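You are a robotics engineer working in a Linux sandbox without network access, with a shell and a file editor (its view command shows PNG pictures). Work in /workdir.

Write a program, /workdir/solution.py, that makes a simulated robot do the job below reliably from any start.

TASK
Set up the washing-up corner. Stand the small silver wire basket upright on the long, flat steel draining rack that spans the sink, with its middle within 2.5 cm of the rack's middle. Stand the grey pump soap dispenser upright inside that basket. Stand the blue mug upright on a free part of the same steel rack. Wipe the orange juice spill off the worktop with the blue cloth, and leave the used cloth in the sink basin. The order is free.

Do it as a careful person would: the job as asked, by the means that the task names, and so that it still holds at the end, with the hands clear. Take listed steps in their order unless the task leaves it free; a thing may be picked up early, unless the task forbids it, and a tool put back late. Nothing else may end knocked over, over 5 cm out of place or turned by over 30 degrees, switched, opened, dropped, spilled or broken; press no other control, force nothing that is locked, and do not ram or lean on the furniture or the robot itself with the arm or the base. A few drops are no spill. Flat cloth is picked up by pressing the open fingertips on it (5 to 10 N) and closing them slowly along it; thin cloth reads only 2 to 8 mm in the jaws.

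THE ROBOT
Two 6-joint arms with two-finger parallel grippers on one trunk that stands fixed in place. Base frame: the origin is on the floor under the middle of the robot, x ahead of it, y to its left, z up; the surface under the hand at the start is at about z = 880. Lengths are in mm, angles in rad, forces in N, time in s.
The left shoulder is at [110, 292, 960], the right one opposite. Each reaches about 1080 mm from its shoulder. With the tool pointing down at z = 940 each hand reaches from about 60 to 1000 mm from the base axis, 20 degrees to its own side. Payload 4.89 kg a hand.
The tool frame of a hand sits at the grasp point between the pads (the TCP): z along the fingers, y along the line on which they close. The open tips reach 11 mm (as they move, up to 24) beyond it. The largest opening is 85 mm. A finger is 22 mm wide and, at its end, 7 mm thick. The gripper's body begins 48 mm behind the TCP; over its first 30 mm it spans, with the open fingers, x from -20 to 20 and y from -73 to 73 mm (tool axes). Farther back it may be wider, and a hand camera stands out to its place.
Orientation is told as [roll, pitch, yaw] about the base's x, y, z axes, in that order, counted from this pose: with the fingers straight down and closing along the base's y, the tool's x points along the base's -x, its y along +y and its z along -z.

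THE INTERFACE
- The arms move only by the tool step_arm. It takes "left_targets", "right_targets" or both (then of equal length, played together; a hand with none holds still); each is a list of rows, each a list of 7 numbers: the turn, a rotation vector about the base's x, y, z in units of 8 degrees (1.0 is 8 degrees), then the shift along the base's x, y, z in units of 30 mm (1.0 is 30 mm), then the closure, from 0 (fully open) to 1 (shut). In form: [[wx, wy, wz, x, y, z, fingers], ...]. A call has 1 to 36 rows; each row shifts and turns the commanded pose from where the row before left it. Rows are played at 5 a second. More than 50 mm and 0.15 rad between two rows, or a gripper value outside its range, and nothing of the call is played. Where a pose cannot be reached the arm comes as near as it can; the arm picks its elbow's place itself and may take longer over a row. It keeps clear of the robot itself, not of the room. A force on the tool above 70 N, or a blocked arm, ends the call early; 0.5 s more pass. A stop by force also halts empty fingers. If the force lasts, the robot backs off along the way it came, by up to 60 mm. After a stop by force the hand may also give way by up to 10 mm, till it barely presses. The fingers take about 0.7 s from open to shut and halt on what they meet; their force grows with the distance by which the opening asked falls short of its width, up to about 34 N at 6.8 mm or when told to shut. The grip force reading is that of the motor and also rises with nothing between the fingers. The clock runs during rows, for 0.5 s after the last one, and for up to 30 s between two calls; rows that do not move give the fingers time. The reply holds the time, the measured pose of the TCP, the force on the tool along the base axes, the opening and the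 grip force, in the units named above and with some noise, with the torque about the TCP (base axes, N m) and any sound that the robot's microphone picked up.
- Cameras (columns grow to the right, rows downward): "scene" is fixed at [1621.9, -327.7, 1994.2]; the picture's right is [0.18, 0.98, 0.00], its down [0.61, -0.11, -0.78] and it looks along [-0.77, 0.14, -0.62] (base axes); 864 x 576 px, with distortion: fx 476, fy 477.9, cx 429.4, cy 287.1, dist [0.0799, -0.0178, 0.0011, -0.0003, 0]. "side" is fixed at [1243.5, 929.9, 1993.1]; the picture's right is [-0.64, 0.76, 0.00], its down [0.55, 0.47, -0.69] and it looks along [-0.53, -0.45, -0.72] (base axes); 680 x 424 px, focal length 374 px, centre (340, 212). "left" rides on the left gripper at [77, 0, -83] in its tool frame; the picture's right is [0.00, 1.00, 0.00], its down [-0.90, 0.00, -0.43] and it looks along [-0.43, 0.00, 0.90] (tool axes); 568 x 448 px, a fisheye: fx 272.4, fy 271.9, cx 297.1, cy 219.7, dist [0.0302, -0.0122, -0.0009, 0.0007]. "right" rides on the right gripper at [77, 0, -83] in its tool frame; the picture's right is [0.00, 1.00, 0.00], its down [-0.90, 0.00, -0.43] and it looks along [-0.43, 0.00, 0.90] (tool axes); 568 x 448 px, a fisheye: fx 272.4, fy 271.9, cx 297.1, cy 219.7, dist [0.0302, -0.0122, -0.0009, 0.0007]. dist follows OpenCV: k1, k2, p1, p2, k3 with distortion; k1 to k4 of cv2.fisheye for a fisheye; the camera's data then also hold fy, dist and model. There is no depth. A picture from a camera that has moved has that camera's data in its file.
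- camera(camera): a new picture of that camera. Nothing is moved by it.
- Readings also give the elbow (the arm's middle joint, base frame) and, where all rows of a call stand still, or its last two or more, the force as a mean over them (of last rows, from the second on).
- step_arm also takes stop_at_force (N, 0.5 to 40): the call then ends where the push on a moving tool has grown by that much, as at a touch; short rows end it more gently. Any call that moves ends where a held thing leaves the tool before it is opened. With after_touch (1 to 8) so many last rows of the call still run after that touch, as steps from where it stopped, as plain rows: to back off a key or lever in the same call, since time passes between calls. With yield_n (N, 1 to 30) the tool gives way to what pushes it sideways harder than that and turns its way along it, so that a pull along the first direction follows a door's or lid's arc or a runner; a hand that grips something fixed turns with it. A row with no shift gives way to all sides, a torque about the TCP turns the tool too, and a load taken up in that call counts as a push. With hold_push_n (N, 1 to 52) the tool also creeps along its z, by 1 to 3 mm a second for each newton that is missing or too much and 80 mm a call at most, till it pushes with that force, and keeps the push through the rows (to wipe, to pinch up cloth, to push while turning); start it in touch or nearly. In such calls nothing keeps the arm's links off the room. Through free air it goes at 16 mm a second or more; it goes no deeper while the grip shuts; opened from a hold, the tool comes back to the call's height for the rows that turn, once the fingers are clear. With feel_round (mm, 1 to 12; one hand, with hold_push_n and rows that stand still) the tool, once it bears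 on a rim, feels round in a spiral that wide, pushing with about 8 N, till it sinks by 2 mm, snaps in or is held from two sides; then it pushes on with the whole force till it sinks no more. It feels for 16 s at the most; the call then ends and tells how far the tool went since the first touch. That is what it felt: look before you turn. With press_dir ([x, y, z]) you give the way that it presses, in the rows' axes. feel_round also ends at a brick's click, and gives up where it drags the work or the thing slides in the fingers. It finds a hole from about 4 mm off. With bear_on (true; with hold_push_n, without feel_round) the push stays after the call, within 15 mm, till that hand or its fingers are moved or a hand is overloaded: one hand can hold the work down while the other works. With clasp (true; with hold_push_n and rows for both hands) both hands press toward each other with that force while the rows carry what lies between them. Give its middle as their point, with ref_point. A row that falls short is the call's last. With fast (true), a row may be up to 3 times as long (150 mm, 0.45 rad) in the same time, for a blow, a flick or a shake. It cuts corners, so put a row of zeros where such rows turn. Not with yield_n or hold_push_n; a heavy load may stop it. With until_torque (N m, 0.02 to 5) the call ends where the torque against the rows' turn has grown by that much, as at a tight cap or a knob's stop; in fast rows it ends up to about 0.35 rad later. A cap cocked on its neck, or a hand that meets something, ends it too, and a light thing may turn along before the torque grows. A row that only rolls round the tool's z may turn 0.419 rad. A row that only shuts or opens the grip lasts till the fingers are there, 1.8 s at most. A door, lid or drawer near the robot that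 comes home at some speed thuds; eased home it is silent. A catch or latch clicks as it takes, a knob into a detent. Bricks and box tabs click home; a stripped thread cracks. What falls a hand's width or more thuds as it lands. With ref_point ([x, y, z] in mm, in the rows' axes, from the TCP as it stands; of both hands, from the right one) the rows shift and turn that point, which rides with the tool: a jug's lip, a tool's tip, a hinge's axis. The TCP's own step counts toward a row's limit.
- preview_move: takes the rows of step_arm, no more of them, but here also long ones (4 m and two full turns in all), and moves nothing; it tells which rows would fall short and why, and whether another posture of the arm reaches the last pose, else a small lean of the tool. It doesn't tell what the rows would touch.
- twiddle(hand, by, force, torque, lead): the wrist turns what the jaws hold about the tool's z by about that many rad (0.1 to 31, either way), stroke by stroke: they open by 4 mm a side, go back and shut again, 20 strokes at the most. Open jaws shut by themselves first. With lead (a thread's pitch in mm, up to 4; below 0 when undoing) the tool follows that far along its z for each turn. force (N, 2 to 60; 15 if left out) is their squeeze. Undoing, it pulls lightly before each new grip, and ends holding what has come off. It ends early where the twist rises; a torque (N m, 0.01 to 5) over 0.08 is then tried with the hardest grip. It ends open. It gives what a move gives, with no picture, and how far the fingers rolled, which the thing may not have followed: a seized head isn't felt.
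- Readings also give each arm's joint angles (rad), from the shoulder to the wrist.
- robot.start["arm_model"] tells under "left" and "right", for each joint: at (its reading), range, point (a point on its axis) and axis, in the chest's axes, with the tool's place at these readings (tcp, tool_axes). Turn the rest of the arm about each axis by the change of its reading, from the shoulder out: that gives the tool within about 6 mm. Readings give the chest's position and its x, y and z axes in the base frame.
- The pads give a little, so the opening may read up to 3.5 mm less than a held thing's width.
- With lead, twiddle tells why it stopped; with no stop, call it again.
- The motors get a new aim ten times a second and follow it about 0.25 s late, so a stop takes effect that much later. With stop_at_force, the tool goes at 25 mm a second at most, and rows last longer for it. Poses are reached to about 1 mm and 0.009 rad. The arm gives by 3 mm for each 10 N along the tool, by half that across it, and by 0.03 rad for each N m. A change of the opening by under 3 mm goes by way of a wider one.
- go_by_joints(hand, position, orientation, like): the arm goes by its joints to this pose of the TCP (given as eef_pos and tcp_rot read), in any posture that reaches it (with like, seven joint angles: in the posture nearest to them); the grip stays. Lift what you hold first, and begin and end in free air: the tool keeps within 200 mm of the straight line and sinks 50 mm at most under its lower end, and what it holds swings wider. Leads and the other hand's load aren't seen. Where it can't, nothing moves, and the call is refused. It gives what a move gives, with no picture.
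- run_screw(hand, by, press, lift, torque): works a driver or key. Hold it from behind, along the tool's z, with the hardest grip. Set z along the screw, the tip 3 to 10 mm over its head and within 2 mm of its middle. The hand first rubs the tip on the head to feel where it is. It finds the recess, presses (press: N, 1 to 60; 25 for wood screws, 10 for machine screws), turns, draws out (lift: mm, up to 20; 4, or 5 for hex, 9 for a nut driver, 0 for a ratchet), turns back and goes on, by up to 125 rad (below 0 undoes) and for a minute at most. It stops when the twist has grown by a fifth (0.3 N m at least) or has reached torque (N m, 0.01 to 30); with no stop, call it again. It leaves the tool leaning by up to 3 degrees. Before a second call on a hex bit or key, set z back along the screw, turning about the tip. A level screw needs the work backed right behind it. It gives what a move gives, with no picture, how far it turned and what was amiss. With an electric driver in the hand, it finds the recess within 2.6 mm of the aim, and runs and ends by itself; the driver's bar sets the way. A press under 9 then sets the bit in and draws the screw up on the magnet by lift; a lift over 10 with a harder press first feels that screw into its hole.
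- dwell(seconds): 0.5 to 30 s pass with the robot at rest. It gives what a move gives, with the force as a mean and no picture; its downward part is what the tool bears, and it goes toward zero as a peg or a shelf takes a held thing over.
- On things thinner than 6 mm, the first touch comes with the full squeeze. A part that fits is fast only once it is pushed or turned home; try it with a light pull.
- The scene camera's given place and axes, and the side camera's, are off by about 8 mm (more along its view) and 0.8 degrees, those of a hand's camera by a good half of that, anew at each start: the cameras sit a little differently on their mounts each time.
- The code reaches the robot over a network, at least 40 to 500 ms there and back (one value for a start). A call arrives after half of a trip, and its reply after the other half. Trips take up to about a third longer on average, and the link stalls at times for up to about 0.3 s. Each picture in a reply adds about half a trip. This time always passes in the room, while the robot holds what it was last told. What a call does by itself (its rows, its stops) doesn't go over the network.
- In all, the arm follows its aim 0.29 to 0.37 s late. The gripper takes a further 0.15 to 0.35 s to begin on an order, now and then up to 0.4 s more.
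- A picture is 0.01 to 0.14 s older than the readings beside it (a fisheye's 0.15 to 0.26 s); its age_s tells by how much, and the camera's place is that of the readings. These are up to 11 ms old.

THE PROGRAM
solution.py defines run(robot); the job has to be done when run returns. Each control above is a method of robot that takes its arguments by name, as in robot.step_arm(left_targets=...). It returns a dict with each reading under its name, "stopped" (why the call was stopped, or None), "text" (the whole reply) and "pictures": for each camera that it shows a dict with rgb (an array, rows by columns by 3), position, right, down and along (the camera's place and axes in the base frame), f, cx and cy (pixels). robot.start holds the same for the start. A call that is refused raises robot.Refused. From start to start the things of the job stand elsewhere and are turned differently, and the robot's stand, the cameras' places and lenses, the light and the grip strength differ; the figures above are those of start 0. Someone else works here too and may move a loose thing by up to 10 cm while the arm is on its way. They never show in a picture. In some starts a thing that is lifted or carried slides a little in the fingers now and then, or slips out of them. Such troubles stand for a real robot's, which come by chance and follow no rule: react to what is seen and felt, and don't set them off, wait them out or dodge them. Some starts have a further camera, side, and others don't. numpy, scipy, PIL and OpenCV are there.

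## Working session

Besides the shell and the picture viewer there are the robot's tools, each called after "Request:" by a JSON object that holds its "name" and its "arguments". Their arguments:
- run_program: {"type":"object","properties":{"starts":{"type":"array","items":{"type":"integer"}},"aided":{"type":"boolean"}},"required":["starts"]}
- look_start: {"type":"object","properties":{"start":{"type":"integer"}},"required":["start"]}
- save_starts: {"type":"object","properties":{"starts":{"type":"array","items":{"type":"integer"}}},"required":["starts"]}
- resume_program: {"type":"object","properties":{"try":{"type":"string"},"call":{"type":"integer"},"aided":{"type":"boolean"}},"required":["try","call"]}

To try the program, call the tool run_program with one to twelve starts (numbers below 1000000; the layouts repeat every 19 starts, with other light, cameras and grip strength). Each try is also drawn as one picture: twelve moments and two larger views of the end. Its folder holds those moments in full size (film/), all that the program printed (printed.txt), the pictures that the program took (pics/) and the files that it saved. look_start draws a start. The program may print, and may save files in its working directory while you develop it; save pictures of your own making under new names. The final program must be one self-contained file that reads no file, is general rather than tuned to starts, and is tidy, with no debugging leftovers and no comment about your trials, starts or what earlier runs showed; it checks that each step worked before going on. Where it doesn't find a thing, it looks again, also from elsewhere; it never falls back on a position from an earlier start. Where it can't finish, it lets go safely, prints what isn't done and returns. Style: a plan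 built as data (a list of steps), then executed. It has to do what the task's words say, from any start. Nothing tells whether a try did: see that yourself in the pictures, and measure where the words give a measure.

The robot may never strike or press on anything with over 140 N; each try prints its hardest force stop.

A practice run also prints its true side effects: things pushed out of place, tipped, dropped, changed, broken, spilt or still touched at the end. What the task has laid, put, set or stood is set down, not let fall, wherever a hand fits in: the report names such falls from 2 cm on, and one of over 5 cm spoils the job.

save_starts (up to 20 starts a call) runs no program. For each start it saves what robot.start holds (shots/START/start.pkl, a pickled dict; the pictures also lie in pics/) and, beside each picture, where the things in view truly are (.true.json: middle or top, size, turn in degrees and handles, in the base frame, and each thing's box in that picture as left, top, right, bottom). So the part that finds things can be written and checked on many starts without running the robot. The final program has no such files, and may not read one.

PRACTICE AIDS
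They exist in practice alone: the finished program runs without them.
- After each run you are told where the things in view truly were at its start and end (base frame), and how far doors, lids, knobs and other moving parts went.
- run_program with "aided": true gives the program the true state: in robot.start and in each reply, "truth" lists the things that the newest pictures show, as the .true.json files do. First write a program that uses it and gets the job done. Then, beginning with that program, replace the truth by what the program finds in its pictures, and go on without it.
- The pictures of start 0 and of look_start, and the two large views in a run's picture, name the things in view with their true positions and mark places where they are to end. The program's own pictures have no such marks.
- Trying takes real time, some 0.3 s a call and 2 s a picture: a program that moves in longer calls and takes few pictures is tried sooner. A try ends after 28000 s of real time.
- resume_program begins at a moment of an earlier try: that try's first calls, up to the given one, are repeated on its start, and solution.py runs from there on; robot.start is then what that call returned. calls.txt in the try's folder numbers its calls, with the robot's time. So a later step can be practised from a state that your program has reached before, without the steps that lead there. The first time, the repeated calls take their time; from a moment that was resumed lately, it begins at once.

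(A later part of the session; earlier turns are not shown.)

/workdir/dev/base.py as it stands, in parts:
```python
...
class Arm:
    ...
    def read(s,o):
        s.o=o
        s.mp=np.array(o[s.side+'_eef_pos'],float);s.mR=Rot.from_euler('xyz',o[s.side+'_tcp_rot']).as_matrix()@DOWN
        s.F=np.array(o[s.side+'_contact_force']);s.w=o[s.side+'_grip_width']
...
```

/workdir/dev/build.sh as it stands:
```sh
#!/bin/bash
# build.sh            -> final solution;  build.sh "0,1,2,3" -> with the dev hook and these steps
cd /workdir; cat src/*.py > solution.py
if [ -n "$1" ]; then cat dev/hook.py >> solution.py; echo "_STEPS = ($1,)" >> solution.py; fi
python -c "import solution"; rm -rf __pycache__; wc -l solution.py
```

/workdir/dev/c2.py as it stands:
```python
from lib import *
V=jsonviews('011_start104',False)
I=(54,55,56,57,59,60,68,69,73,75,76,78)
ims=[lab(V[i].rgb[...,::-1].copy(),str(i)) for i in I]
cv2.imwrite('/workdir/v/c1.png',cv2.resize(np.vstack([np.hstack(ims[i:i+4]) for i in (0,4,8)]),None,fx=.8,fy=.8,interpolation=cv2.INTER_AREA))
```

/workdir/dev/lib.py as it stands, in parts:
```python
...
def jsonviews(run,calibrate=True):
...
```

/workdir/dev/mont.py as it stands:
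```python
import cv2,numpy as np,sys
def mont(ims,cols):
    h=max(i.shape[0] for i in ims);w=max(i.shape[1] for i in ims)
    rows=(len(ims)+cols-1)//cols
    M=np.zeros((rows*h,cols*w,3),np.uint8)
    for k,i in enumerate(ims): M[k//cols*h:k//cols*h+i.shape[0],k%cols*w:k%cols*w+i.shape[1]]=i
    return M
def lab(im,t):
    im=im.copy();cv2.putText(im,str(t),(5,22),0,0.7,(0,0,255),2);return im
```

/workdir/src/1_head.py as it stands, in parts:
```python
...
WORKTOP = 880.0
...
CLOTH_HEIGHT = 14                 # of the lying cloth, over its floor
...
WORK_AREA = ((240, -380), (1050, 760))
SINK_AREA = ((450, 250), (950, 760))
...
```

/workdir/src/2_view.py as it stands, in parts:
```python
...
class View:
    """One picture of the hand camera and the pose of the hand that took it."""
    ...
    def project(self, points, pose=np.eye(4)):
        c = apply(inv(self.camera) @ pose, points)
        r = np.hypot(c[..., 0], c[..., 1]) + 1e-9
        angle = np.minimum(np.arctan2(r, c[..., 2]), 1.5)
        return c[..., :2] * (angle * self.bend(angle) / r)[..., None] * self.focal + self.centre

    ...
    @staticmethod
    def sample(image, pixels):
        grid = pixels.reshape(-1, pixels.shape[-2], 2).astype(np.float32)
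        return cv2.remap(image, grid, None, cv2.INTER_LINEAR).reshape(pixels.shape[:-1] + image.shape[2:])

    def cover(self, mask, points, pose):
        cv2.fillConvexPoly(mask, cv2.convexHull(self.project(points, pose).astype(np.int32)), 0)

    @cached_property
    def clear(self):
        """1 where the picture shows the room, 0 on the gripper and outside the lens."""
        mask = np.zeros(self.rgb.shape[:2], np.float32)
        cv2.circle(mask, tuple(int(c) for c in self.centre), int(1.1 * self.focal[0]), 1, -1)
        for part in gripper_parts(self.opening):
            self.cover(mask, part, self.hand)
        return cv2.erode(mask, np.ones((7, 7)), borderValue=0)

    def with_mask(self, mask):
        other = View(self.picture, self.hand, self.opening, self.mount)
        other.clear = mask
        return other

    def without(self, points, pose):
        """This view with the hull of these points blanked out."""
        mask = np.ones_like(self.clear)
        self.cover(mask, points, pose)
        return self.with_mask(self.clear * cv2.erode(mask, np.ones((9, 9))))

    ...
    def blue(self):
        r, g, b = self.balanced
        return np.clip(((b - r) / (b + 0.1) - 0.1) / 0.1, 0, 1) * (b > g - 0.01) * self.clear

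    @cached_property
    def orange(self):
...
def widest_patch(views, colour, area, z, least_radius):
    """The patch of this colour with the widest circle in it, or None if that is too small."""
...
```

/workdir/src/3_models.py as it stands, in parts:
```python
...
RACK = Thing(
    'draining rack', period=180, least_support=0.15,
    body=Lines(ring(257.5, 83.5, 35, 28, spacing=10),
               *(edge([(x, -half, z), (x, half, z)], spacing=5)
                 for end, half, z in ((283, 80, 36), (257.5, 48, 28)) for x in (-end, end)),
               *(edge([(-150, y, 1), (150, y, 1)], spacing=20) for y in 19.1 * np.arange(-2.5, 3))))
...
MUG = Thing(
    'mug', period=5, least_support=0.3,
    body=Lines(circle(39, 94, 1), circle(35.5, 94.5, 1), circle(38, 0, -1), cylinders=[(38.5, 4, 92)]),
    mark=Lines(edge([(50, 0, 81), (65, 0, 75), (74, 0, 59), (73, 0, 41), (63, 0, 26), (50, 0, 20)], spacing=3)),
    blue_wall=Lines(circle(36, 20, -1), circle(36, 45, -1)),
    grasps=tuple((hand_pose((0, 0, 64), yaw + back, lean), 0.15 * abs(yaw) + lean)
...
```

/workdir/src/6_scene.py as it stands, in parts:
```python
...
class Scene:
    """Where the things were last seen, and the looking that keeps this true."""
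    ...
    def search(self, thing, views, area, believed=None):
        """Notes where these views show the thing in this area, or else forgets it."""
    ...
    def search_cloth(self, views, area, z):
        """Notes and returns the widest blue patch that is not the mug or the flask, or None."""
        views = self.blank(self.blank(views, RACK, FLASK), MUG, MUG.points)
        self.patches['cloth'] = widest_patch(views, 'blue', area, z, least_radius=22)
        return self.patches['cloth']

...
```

```bash
cd /workdir/dev; cat > c3.py <<'E'
from lib import *
R=[]
F=glob.glob('/workdir/shots/*/pics/000_left.png')+glob.glob('/workdir/runs/011*/pics/000_left.png')
for f in F:
    s=f.split('/')[3].replace('011_start','');im=cv2.imread(f);c=im[60:260,150:420].astype(np.float32);g=c.mean(2)
    p=c[(g>=np.percentile(g,40))&(g<=np.percentile(g,80))].mean(0)
    n=np.median(abs(g-cv2.GaussianBlur(g,(0,0),1.2)))
    e=np.percentile(abs(cv2.Laplacian(im[270:,100:470].mean(2).astype(np.float32),-1)),99)/np.percentile(abs(cv2.Sobel(im[270:,100:470].mean(2).astype(np.float32),-1,1,0))/8,99)
    R.append((s,p.mean(),(c.min(2)>=250).mean(),p[2]/p[0],p[1]/np.sqrt(p[0]*p[2]),n,e,im))
print(len(R));sel=[]
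for k,name in enumerate(['level','sat','r/b','g','noise','sharp'],1):
    S=sorted(R,key=lambda r:r[k]);print(name,[(r[0],round(float(r[k]),2)) for r in S[:5]],'..',round(float(S[len(S)//2][k]),2),'..',[(r[0],round(float(r[k]),2)) for r in S[-8:]])
    for r in {'level':S[:3]+S[-4:],'sat':S[-5:],'r/b':S[:2]+S[-2:],'g':S[:1]+S[-1:],'noise':S[-2:],'sharp':S[:2]}[name]:
        if r[0] not in [q[0] for q in sel]: sel.append(r)
ims=[lab(cv2.resize(r[-1],None,fx=.62,fy=.62,interpolation=cv2.INTER_AREA),r[0]) for r in sel]
while len(ims)%5: ims.append(ims[0]*0)
cv2.imwrite('/workdir/v/c1.png',np.vstack([np.hstack(ims[i:i+5]) for i in range(0,len(ims),5)]))
E
python c3.py
```

```text
131
level [('1032', 138.81), ('1017', 141.28), ('110', 142.85), ('12', 143.11), ('1019', 144.41)] .. 209.38 .. [('1070', 239.97), ('1086', 249.27), ('1051', 249.82), ('1033', 252.72), ('1045', 252.85), ('1063', 252.93), ('15', 254.26), ('104', 254.45)]
sat [('1039', 0.0), ('1040', 0.0), ('1046', 0.0), ('1083', 0.0), ('1076', 0.0)] .. 0.01 .. [('1070', 0.21), ('1086', 0.24), ('1051', 0.26), ('1033', 0.42), ('1063', 0.47), ('1045', 0.47), ('15', 0.54), ('104', 0.57)]
r/b [('107', 0.91), ('1041', 0.92), ('1001', 0.95), ('12', 0.95), ('1007', 0.95)] .. 1.05 .. [('1026', 1.18), ('5', 1.18), ('1077', 1.19), ('1080', 1.2), ('1037', 1.2), ('111', 1.21), ('1032', 1.21), ('1055', 1.24)]
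g [('108', 0.98), ('8', 0.98), ('1006', 0.98), ('1068', 0.98), ('101', 0.99)] .. 1.0 .. [('107', 1.02), ('1061', 1.02), ('1049', 1.02), ('1081', 1.02), ('1046', 1.02), ('4', 1.02), ('1051', 1.02), ('1002', 1.02)]
noise [('104', 0.48), ('15', 0.51), ('1033', 0.52), ('1063', 0.53), ('18', 0.56)] .. 0.92 .. [('1098', 1.28), ('111', 1.28), ('105', 1.28), ('100', 1.28), ('1077', 1.31), ('1080', 1.35), ('1001', 1.36), ('1099', 1.61)]
sharp [('1048', 0.87), ('1022', 0.9), ('1005', 0.96), ('1092', 0.96), ('1029', 0.97)] .. 1.68 .. [('1001', 2.98), ('1099', 3.01), ('1098', 3.02), ('1077', 3.09), ('6', 3.15), ('1000', 3.25), ('2', 3.28), ('1037', 3.58)]
```

View /workdir/v/c1.png

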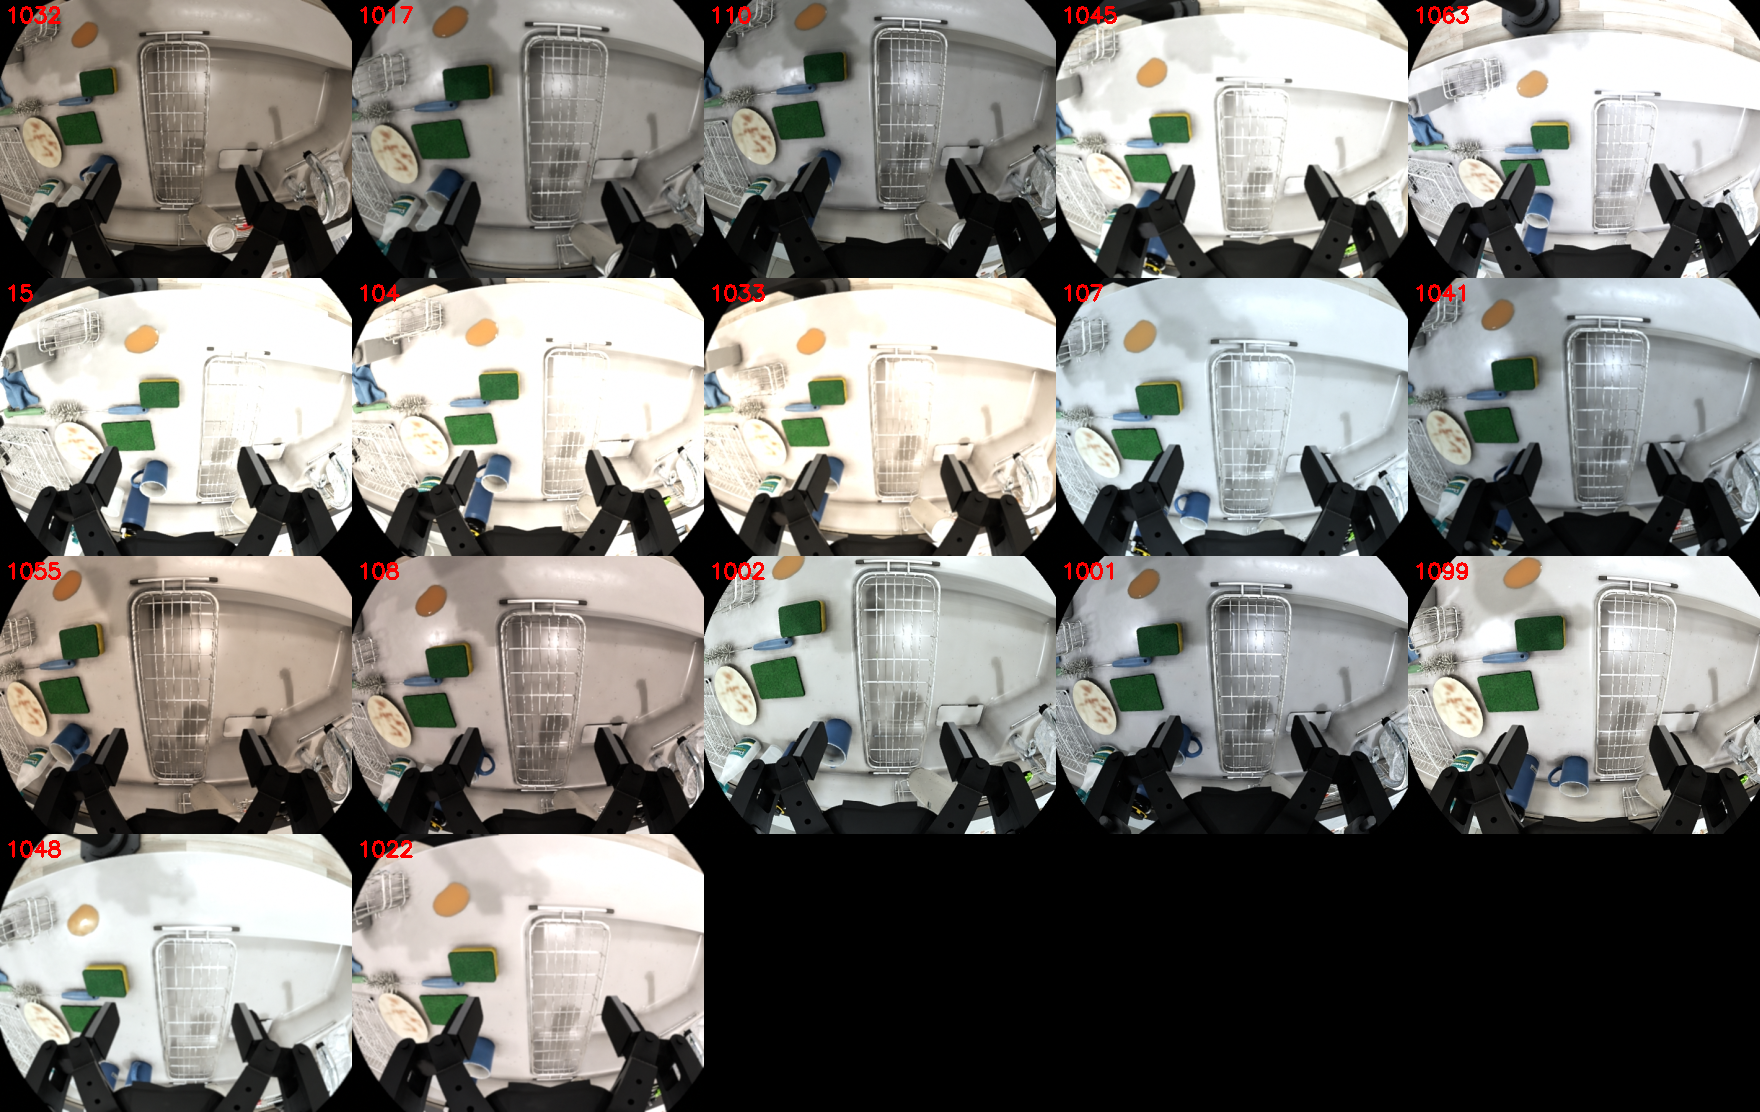

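```bash
cd /workdir/dev; cat > c4.py <<'E'
from lib import *
def cast(v):
    rgb = cv2.GaussianBlur(v.rgb.astype(np.float32), (0, 0), 0.8);r=np.moveaxis(v.balanced,0,-1);return np.median((rgb/np.maximum(r,1e-3))[v.clear>0],0)
np.set_printoptions(precision=2)
V=jsonviews('011_start104')
for i in (0,1,2,3,4,5,8,9,10,11,12,13,16,17,18,19,20,21,68,69,73):
    v=V[i];P=v.project([(391+x,298+y,880) for x in (-10,0,10) for y in (-10,0,10)]);r,g,b=(v.sample(np.ascontiguousarray(c),P) for c in v.balanced)
    print(i,cast(v).round(),'rgb',np.median(v.sample(v.rgb,P),0),'sat %.2f hue %.2f'%(np.median((r-b)/(r+.1)),np.median((g-b)/np.maximum(r-b,1e-3))),'orange',v.sample(v.orange,P).mean().round(2))
ims=[np.hstack([V[i].rgb[...,::-1],cv2.cvtColor((getattr(V[i],c)*255).astype(np.uint8),cv2.COLOR_GRAY2BGR)]) for i,c in ((69,'blue'),(73,'blue'),(3,'orange'),(11,'orange'))]
cv2.imwrite('/workdir/v/c1.png',cv2.resize(np.vstack([np.hstack(ims[i:i+2]) for i in (0,2)]),None,fx=.7,fy=.7,interpolation=cv2.INTER_AREA))
E
python c4.py
```

```text
0 [270. 256. 238.] rgb [255. 209. 130.] sat 0.39 hue 0.65 orange 1.0
1 [268. 256. 239.] rgb [255. 201. 117.] sat 0.44 hue 0.64 orange 1.0
2 [267. 255. 239.] rgb [254. 204. 136.] sat 0.36 hue 0.61 orange 1.0
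3 [267. 257. 239.] rgb [255. 211. 131.] sat 0.38 hue 0.68 orange 1.0
4 [267. 257. 239.] rgb [255. 221. 146.] sat 0.32 hue 0.74 orange 0.82
5 [268. 257. 239.] rgb [255. 224. 135.] sat 0.37 hue 0.80 orange 0.43
8 [270. 256. 238.] rgb [255. 234. 173.] sat 0.21 hue 0.84 orange 0.24
9 [266. 254. 238.] rgb [253. 183. 106.] sat 0.48 hue 0.55 orange 1.0
10 [268. 256. 239.] rgb [255. 204. 122.] sat 0.42 hue 0.66 orange 1.0
11 [268. 257. 238.] rgb [255. 195. 114.] sat 0.45 hue 0.59 orange 1.0
12 [267. 257. 239.] rgb [255. 234. 150.] sat 0.31 hue 0.88 orange 0.0
13 [266. 257. 239.] rgb [254. 244. 149.] sat 0.31 hue 0.97 orange 0.0
16 [268. 256. 239.] rgb [255. 202. 117.] sat 0.44 hue 0.65 orange 1.0
17 [268. 256. 239.] rgb [255. 198. 115.] sat 0.45 hue 0.63 orange 1.0
18 [268. 256. 239.] rgb [0. 0. 0.] sat 0.00 hue 0.00 orange 0.02
19 [267. 256. 239.] rgb [255. 225. 156.] sat 0.29 hue 0.74 orange 0.65
20 [266. 255. 238.] rgb [254. 233. 165.] sat 0.23 hue 0.86 orange 0.2
21 [265. 254. 237.] rgb [255. 226. 158.] sat 0.26 hue 0.79 orange 0.56
68 [266. 256. 241.] rgb [0. 0. 0.] sat 0.00 hue 0.00 orange 0.0
69 [208. 258. 298.] rgb [0. 0. 0.] sat 0.00 hue 0.00 orange 0.0
73 [255. 244. 232.] rgb [0. 0. 0.] sat 0.00 hue 0.00 orange 0.0
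```

View /workdir/v/c1.png

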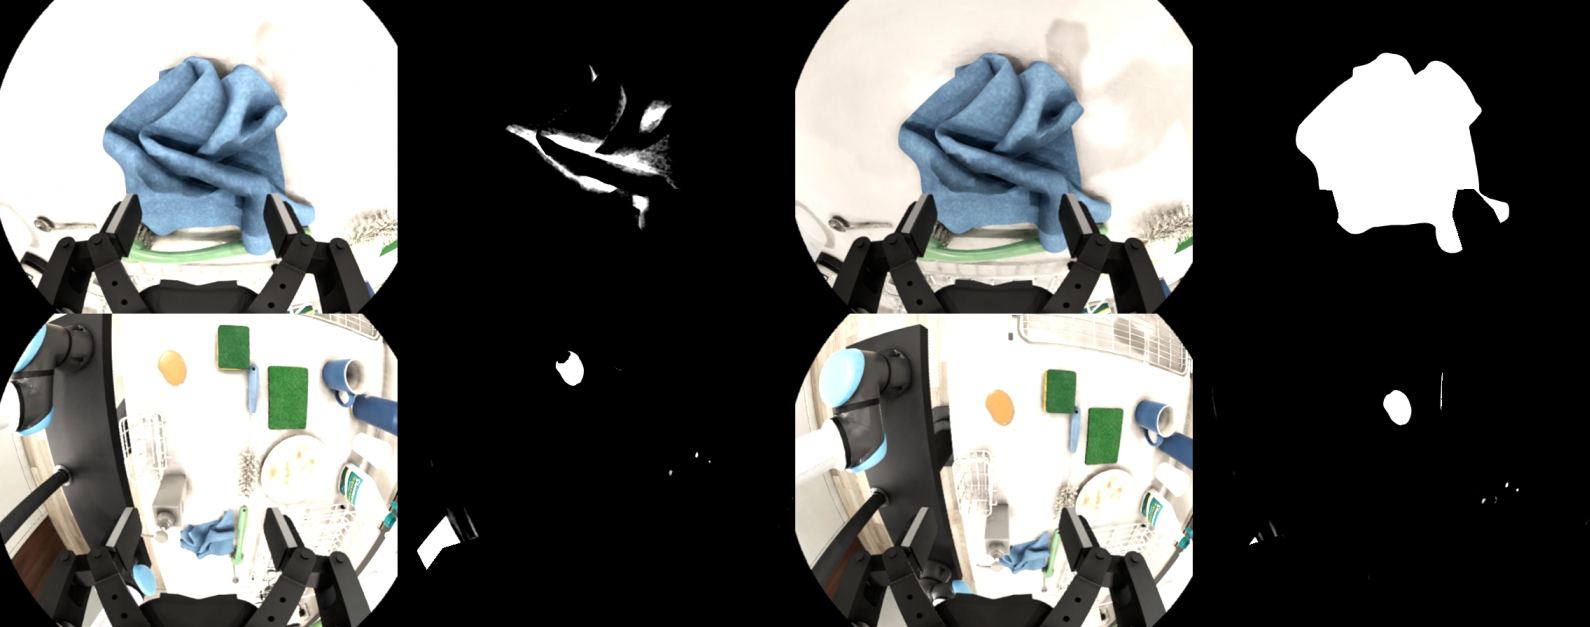

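```bash
cd /workdir; python - <<'E'
p='src/2_view.py';s=open(p).read()
a=s.index('    @cached_property\n    def balanced');b=s.index('    @cached_property\n    def blue(self)')
s=s[:a]+'''    @cached_property
    def balanced(self):
        """Red, green and blue, scaled so that the pale worktop is 1 in each; glare stays white."""
        rgb = cv2.GaussianBlur(self.rgb.astype(np.float32), (0, 0), 0.8)
        seen = rgb[self.clear > 0]
        grey = seen[(seen.max(1) < 250) & (seen.min(1) > 0.72 * seen.max(1))]
        pale = grey[grey.mean(1) >= np.median(grey.mean(1))]
        cast = np.median(pale / pale.mean(1, keepdims=True), 0)
        level = np.float32(np.percentile(seen.mean(1), 70))
        return np.moveaxis(np.minimum(rgb / cast, 255 / cast.max()) / level, -1, 0)

'''+s[b:]
old='''        r, g, b = self.balanced
        hue = (g - b) / np.maximum(r - b, 1e-3)
        return np.clip(((r - b) / (r + 0.1) - 0.15) / 0.1, 0, 1) * (hue > 0.25) * (hue < 0.8) * self.clear
'''
new='''        """Yellow counts too where the red is overexposed."""
        r, g, b = self.balanced
        hue = (g - b) / np.maximum(r - b, 1e-3)
        fitting = (hue > 0.25) & ((hue < 0.8) | (self.rgb[..., 0] > 245))
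        return np.clip(((r - b) / (r + 0.1) - 0.13) / 0.1, 0, 1) * fitting * self.clear
'''
assert old in s;s=s.replace(old,new);open(p,'w').write(s)
E
cd dev; cat > c5.py <<'E'
from lib import *
def alter(v,gain):
    p=dict(v.picture);p['rgb']=np.clip(v.rgb*np.array(gain),0,255).astype(np.uint8);return View(p,v.hand,v.opening,v.mount)
for run in sorted(glob.glob('/workdir/runs/011*')):
    V=jsonviews(os.path.basename(run));lv=np.percentile(V[3].rgb[V[3].clear>0].mean(1),70)
    S=Scene(None)
    for th in (RACK,MUG): S.search(th,V[:6],SINK_AREA if th is RACK else WORK_AREA)
    out=[]
    G=[(1,1,1)]+([] if lv>250 else [np.array(c)*285/lv for c in ((1,1,1),(1.07,1,.93),(.94,1,1.06))])
    for g in G:
        for k in (0,8,16) if run.endswith('104') else (0,):
            W=[alter(v,g) for v in V[k:k+6]]
            c=S.search_cloth(W,WORK_AREA,WORKTOP+CLOTH_HEIGHT);s=widest_patch(W,'orange',WORK_AREA,WORKTOP,15)
            out.append(f'c{c and c.middle[:2].astype(int)} s{s and s.cells.mean(0).astype(int)} {s and len(s.cells)*9}')
    print(run[-3:],int(lv),' | '.join(out),flush=True)
E
python c5.py
```

```text
100 198 c[ 459 -239] s[379 258] 3744 | c[ 462 -239] s[381 260] 3006 | c[ 459 -239] s[381 260] 2925 | c[ 459 -239] s[381 259] 3249
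101 239 c[ 459 -191] s[380 309] 3555 | c[ 459 -191] s[381 308] 3357 | c[ 459 -191] s[382 307] 3159 | c[ 462 -188] s[381 308] 3294
102 207 c[ 456 -188] s[378 310] 3690 | c[ 456 -191] s[379 310] 3330 | c[ 459 -188] s[379 310] 3213 | c[ 459 -188] s[379 310] 3375
103 205 c[ 459 -188] s[378 310] 3654 | c[ 459 -188] s[379 310] 3321 | c[ 459 -188] s[379 310] 3114 | c[ 459 -188] s[379 310] 3375
104 254 c[ 459 -188] s[381 309] 3168 | c[ 465 -188] s[380 309] 3159 | c[ 462 -188] s[391 309] 1656
105 207 c[ 459 -191] s[379 308] 3726 | c[ 459 -191] s[380 308] 3456 | c[ 459 -191] s[380 308] 3402 | c[ 459 -191] s[379 308] 3573
106 236 c[ 459 -188] s[379 310] 3564 | c[ 456 -188] s[380 311] 3213 | c[ 459 -188] s[380 310] 3159 | c[ 459 -188] s[380 311] 3330
107 227 c[ 456 -191] s[379 309] 3546 | c[ 459 -188] s[380 310] 3249 | c[ 456 -191] s[379 310] 3276 | c[ 459 -188] s[380 310] 2646
108 176 c[ 459 -191] s[378 308] 3780 | c[ 459 -191] s[378 308] 3690 | c[ 459 -191] s[379 308] 3528 | c[ 459 -191] s[378 308] 3708
109 199 c[ 459 -236] s[380 261] 3483 | c[ 459 -239] s[380 261] 3015 | c[ 462 -236] s[380 261] 2916 | c[ 459 -239] s[380 261] 2898
110 148 c[ 459 -188] s[379 309] 3798 | c[ 459 -188] s[380 309] 3681 | c[ 459 -188] s[379 309] 3627 | c[ 459 -191] s[379 309] 3636
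111 163 c[ 459 -188] s[380 310] 3879 | c[ 459 -188] s[380 310] 3573 | c[ 462 -185] s[380 310] 3825 | c[ 459 -188] s[380 310] 3681
```

```bash
cd /workdir; dev/build.sh 0,1,2,3,4,5,6,7
```

```text
1338 solution.py
```

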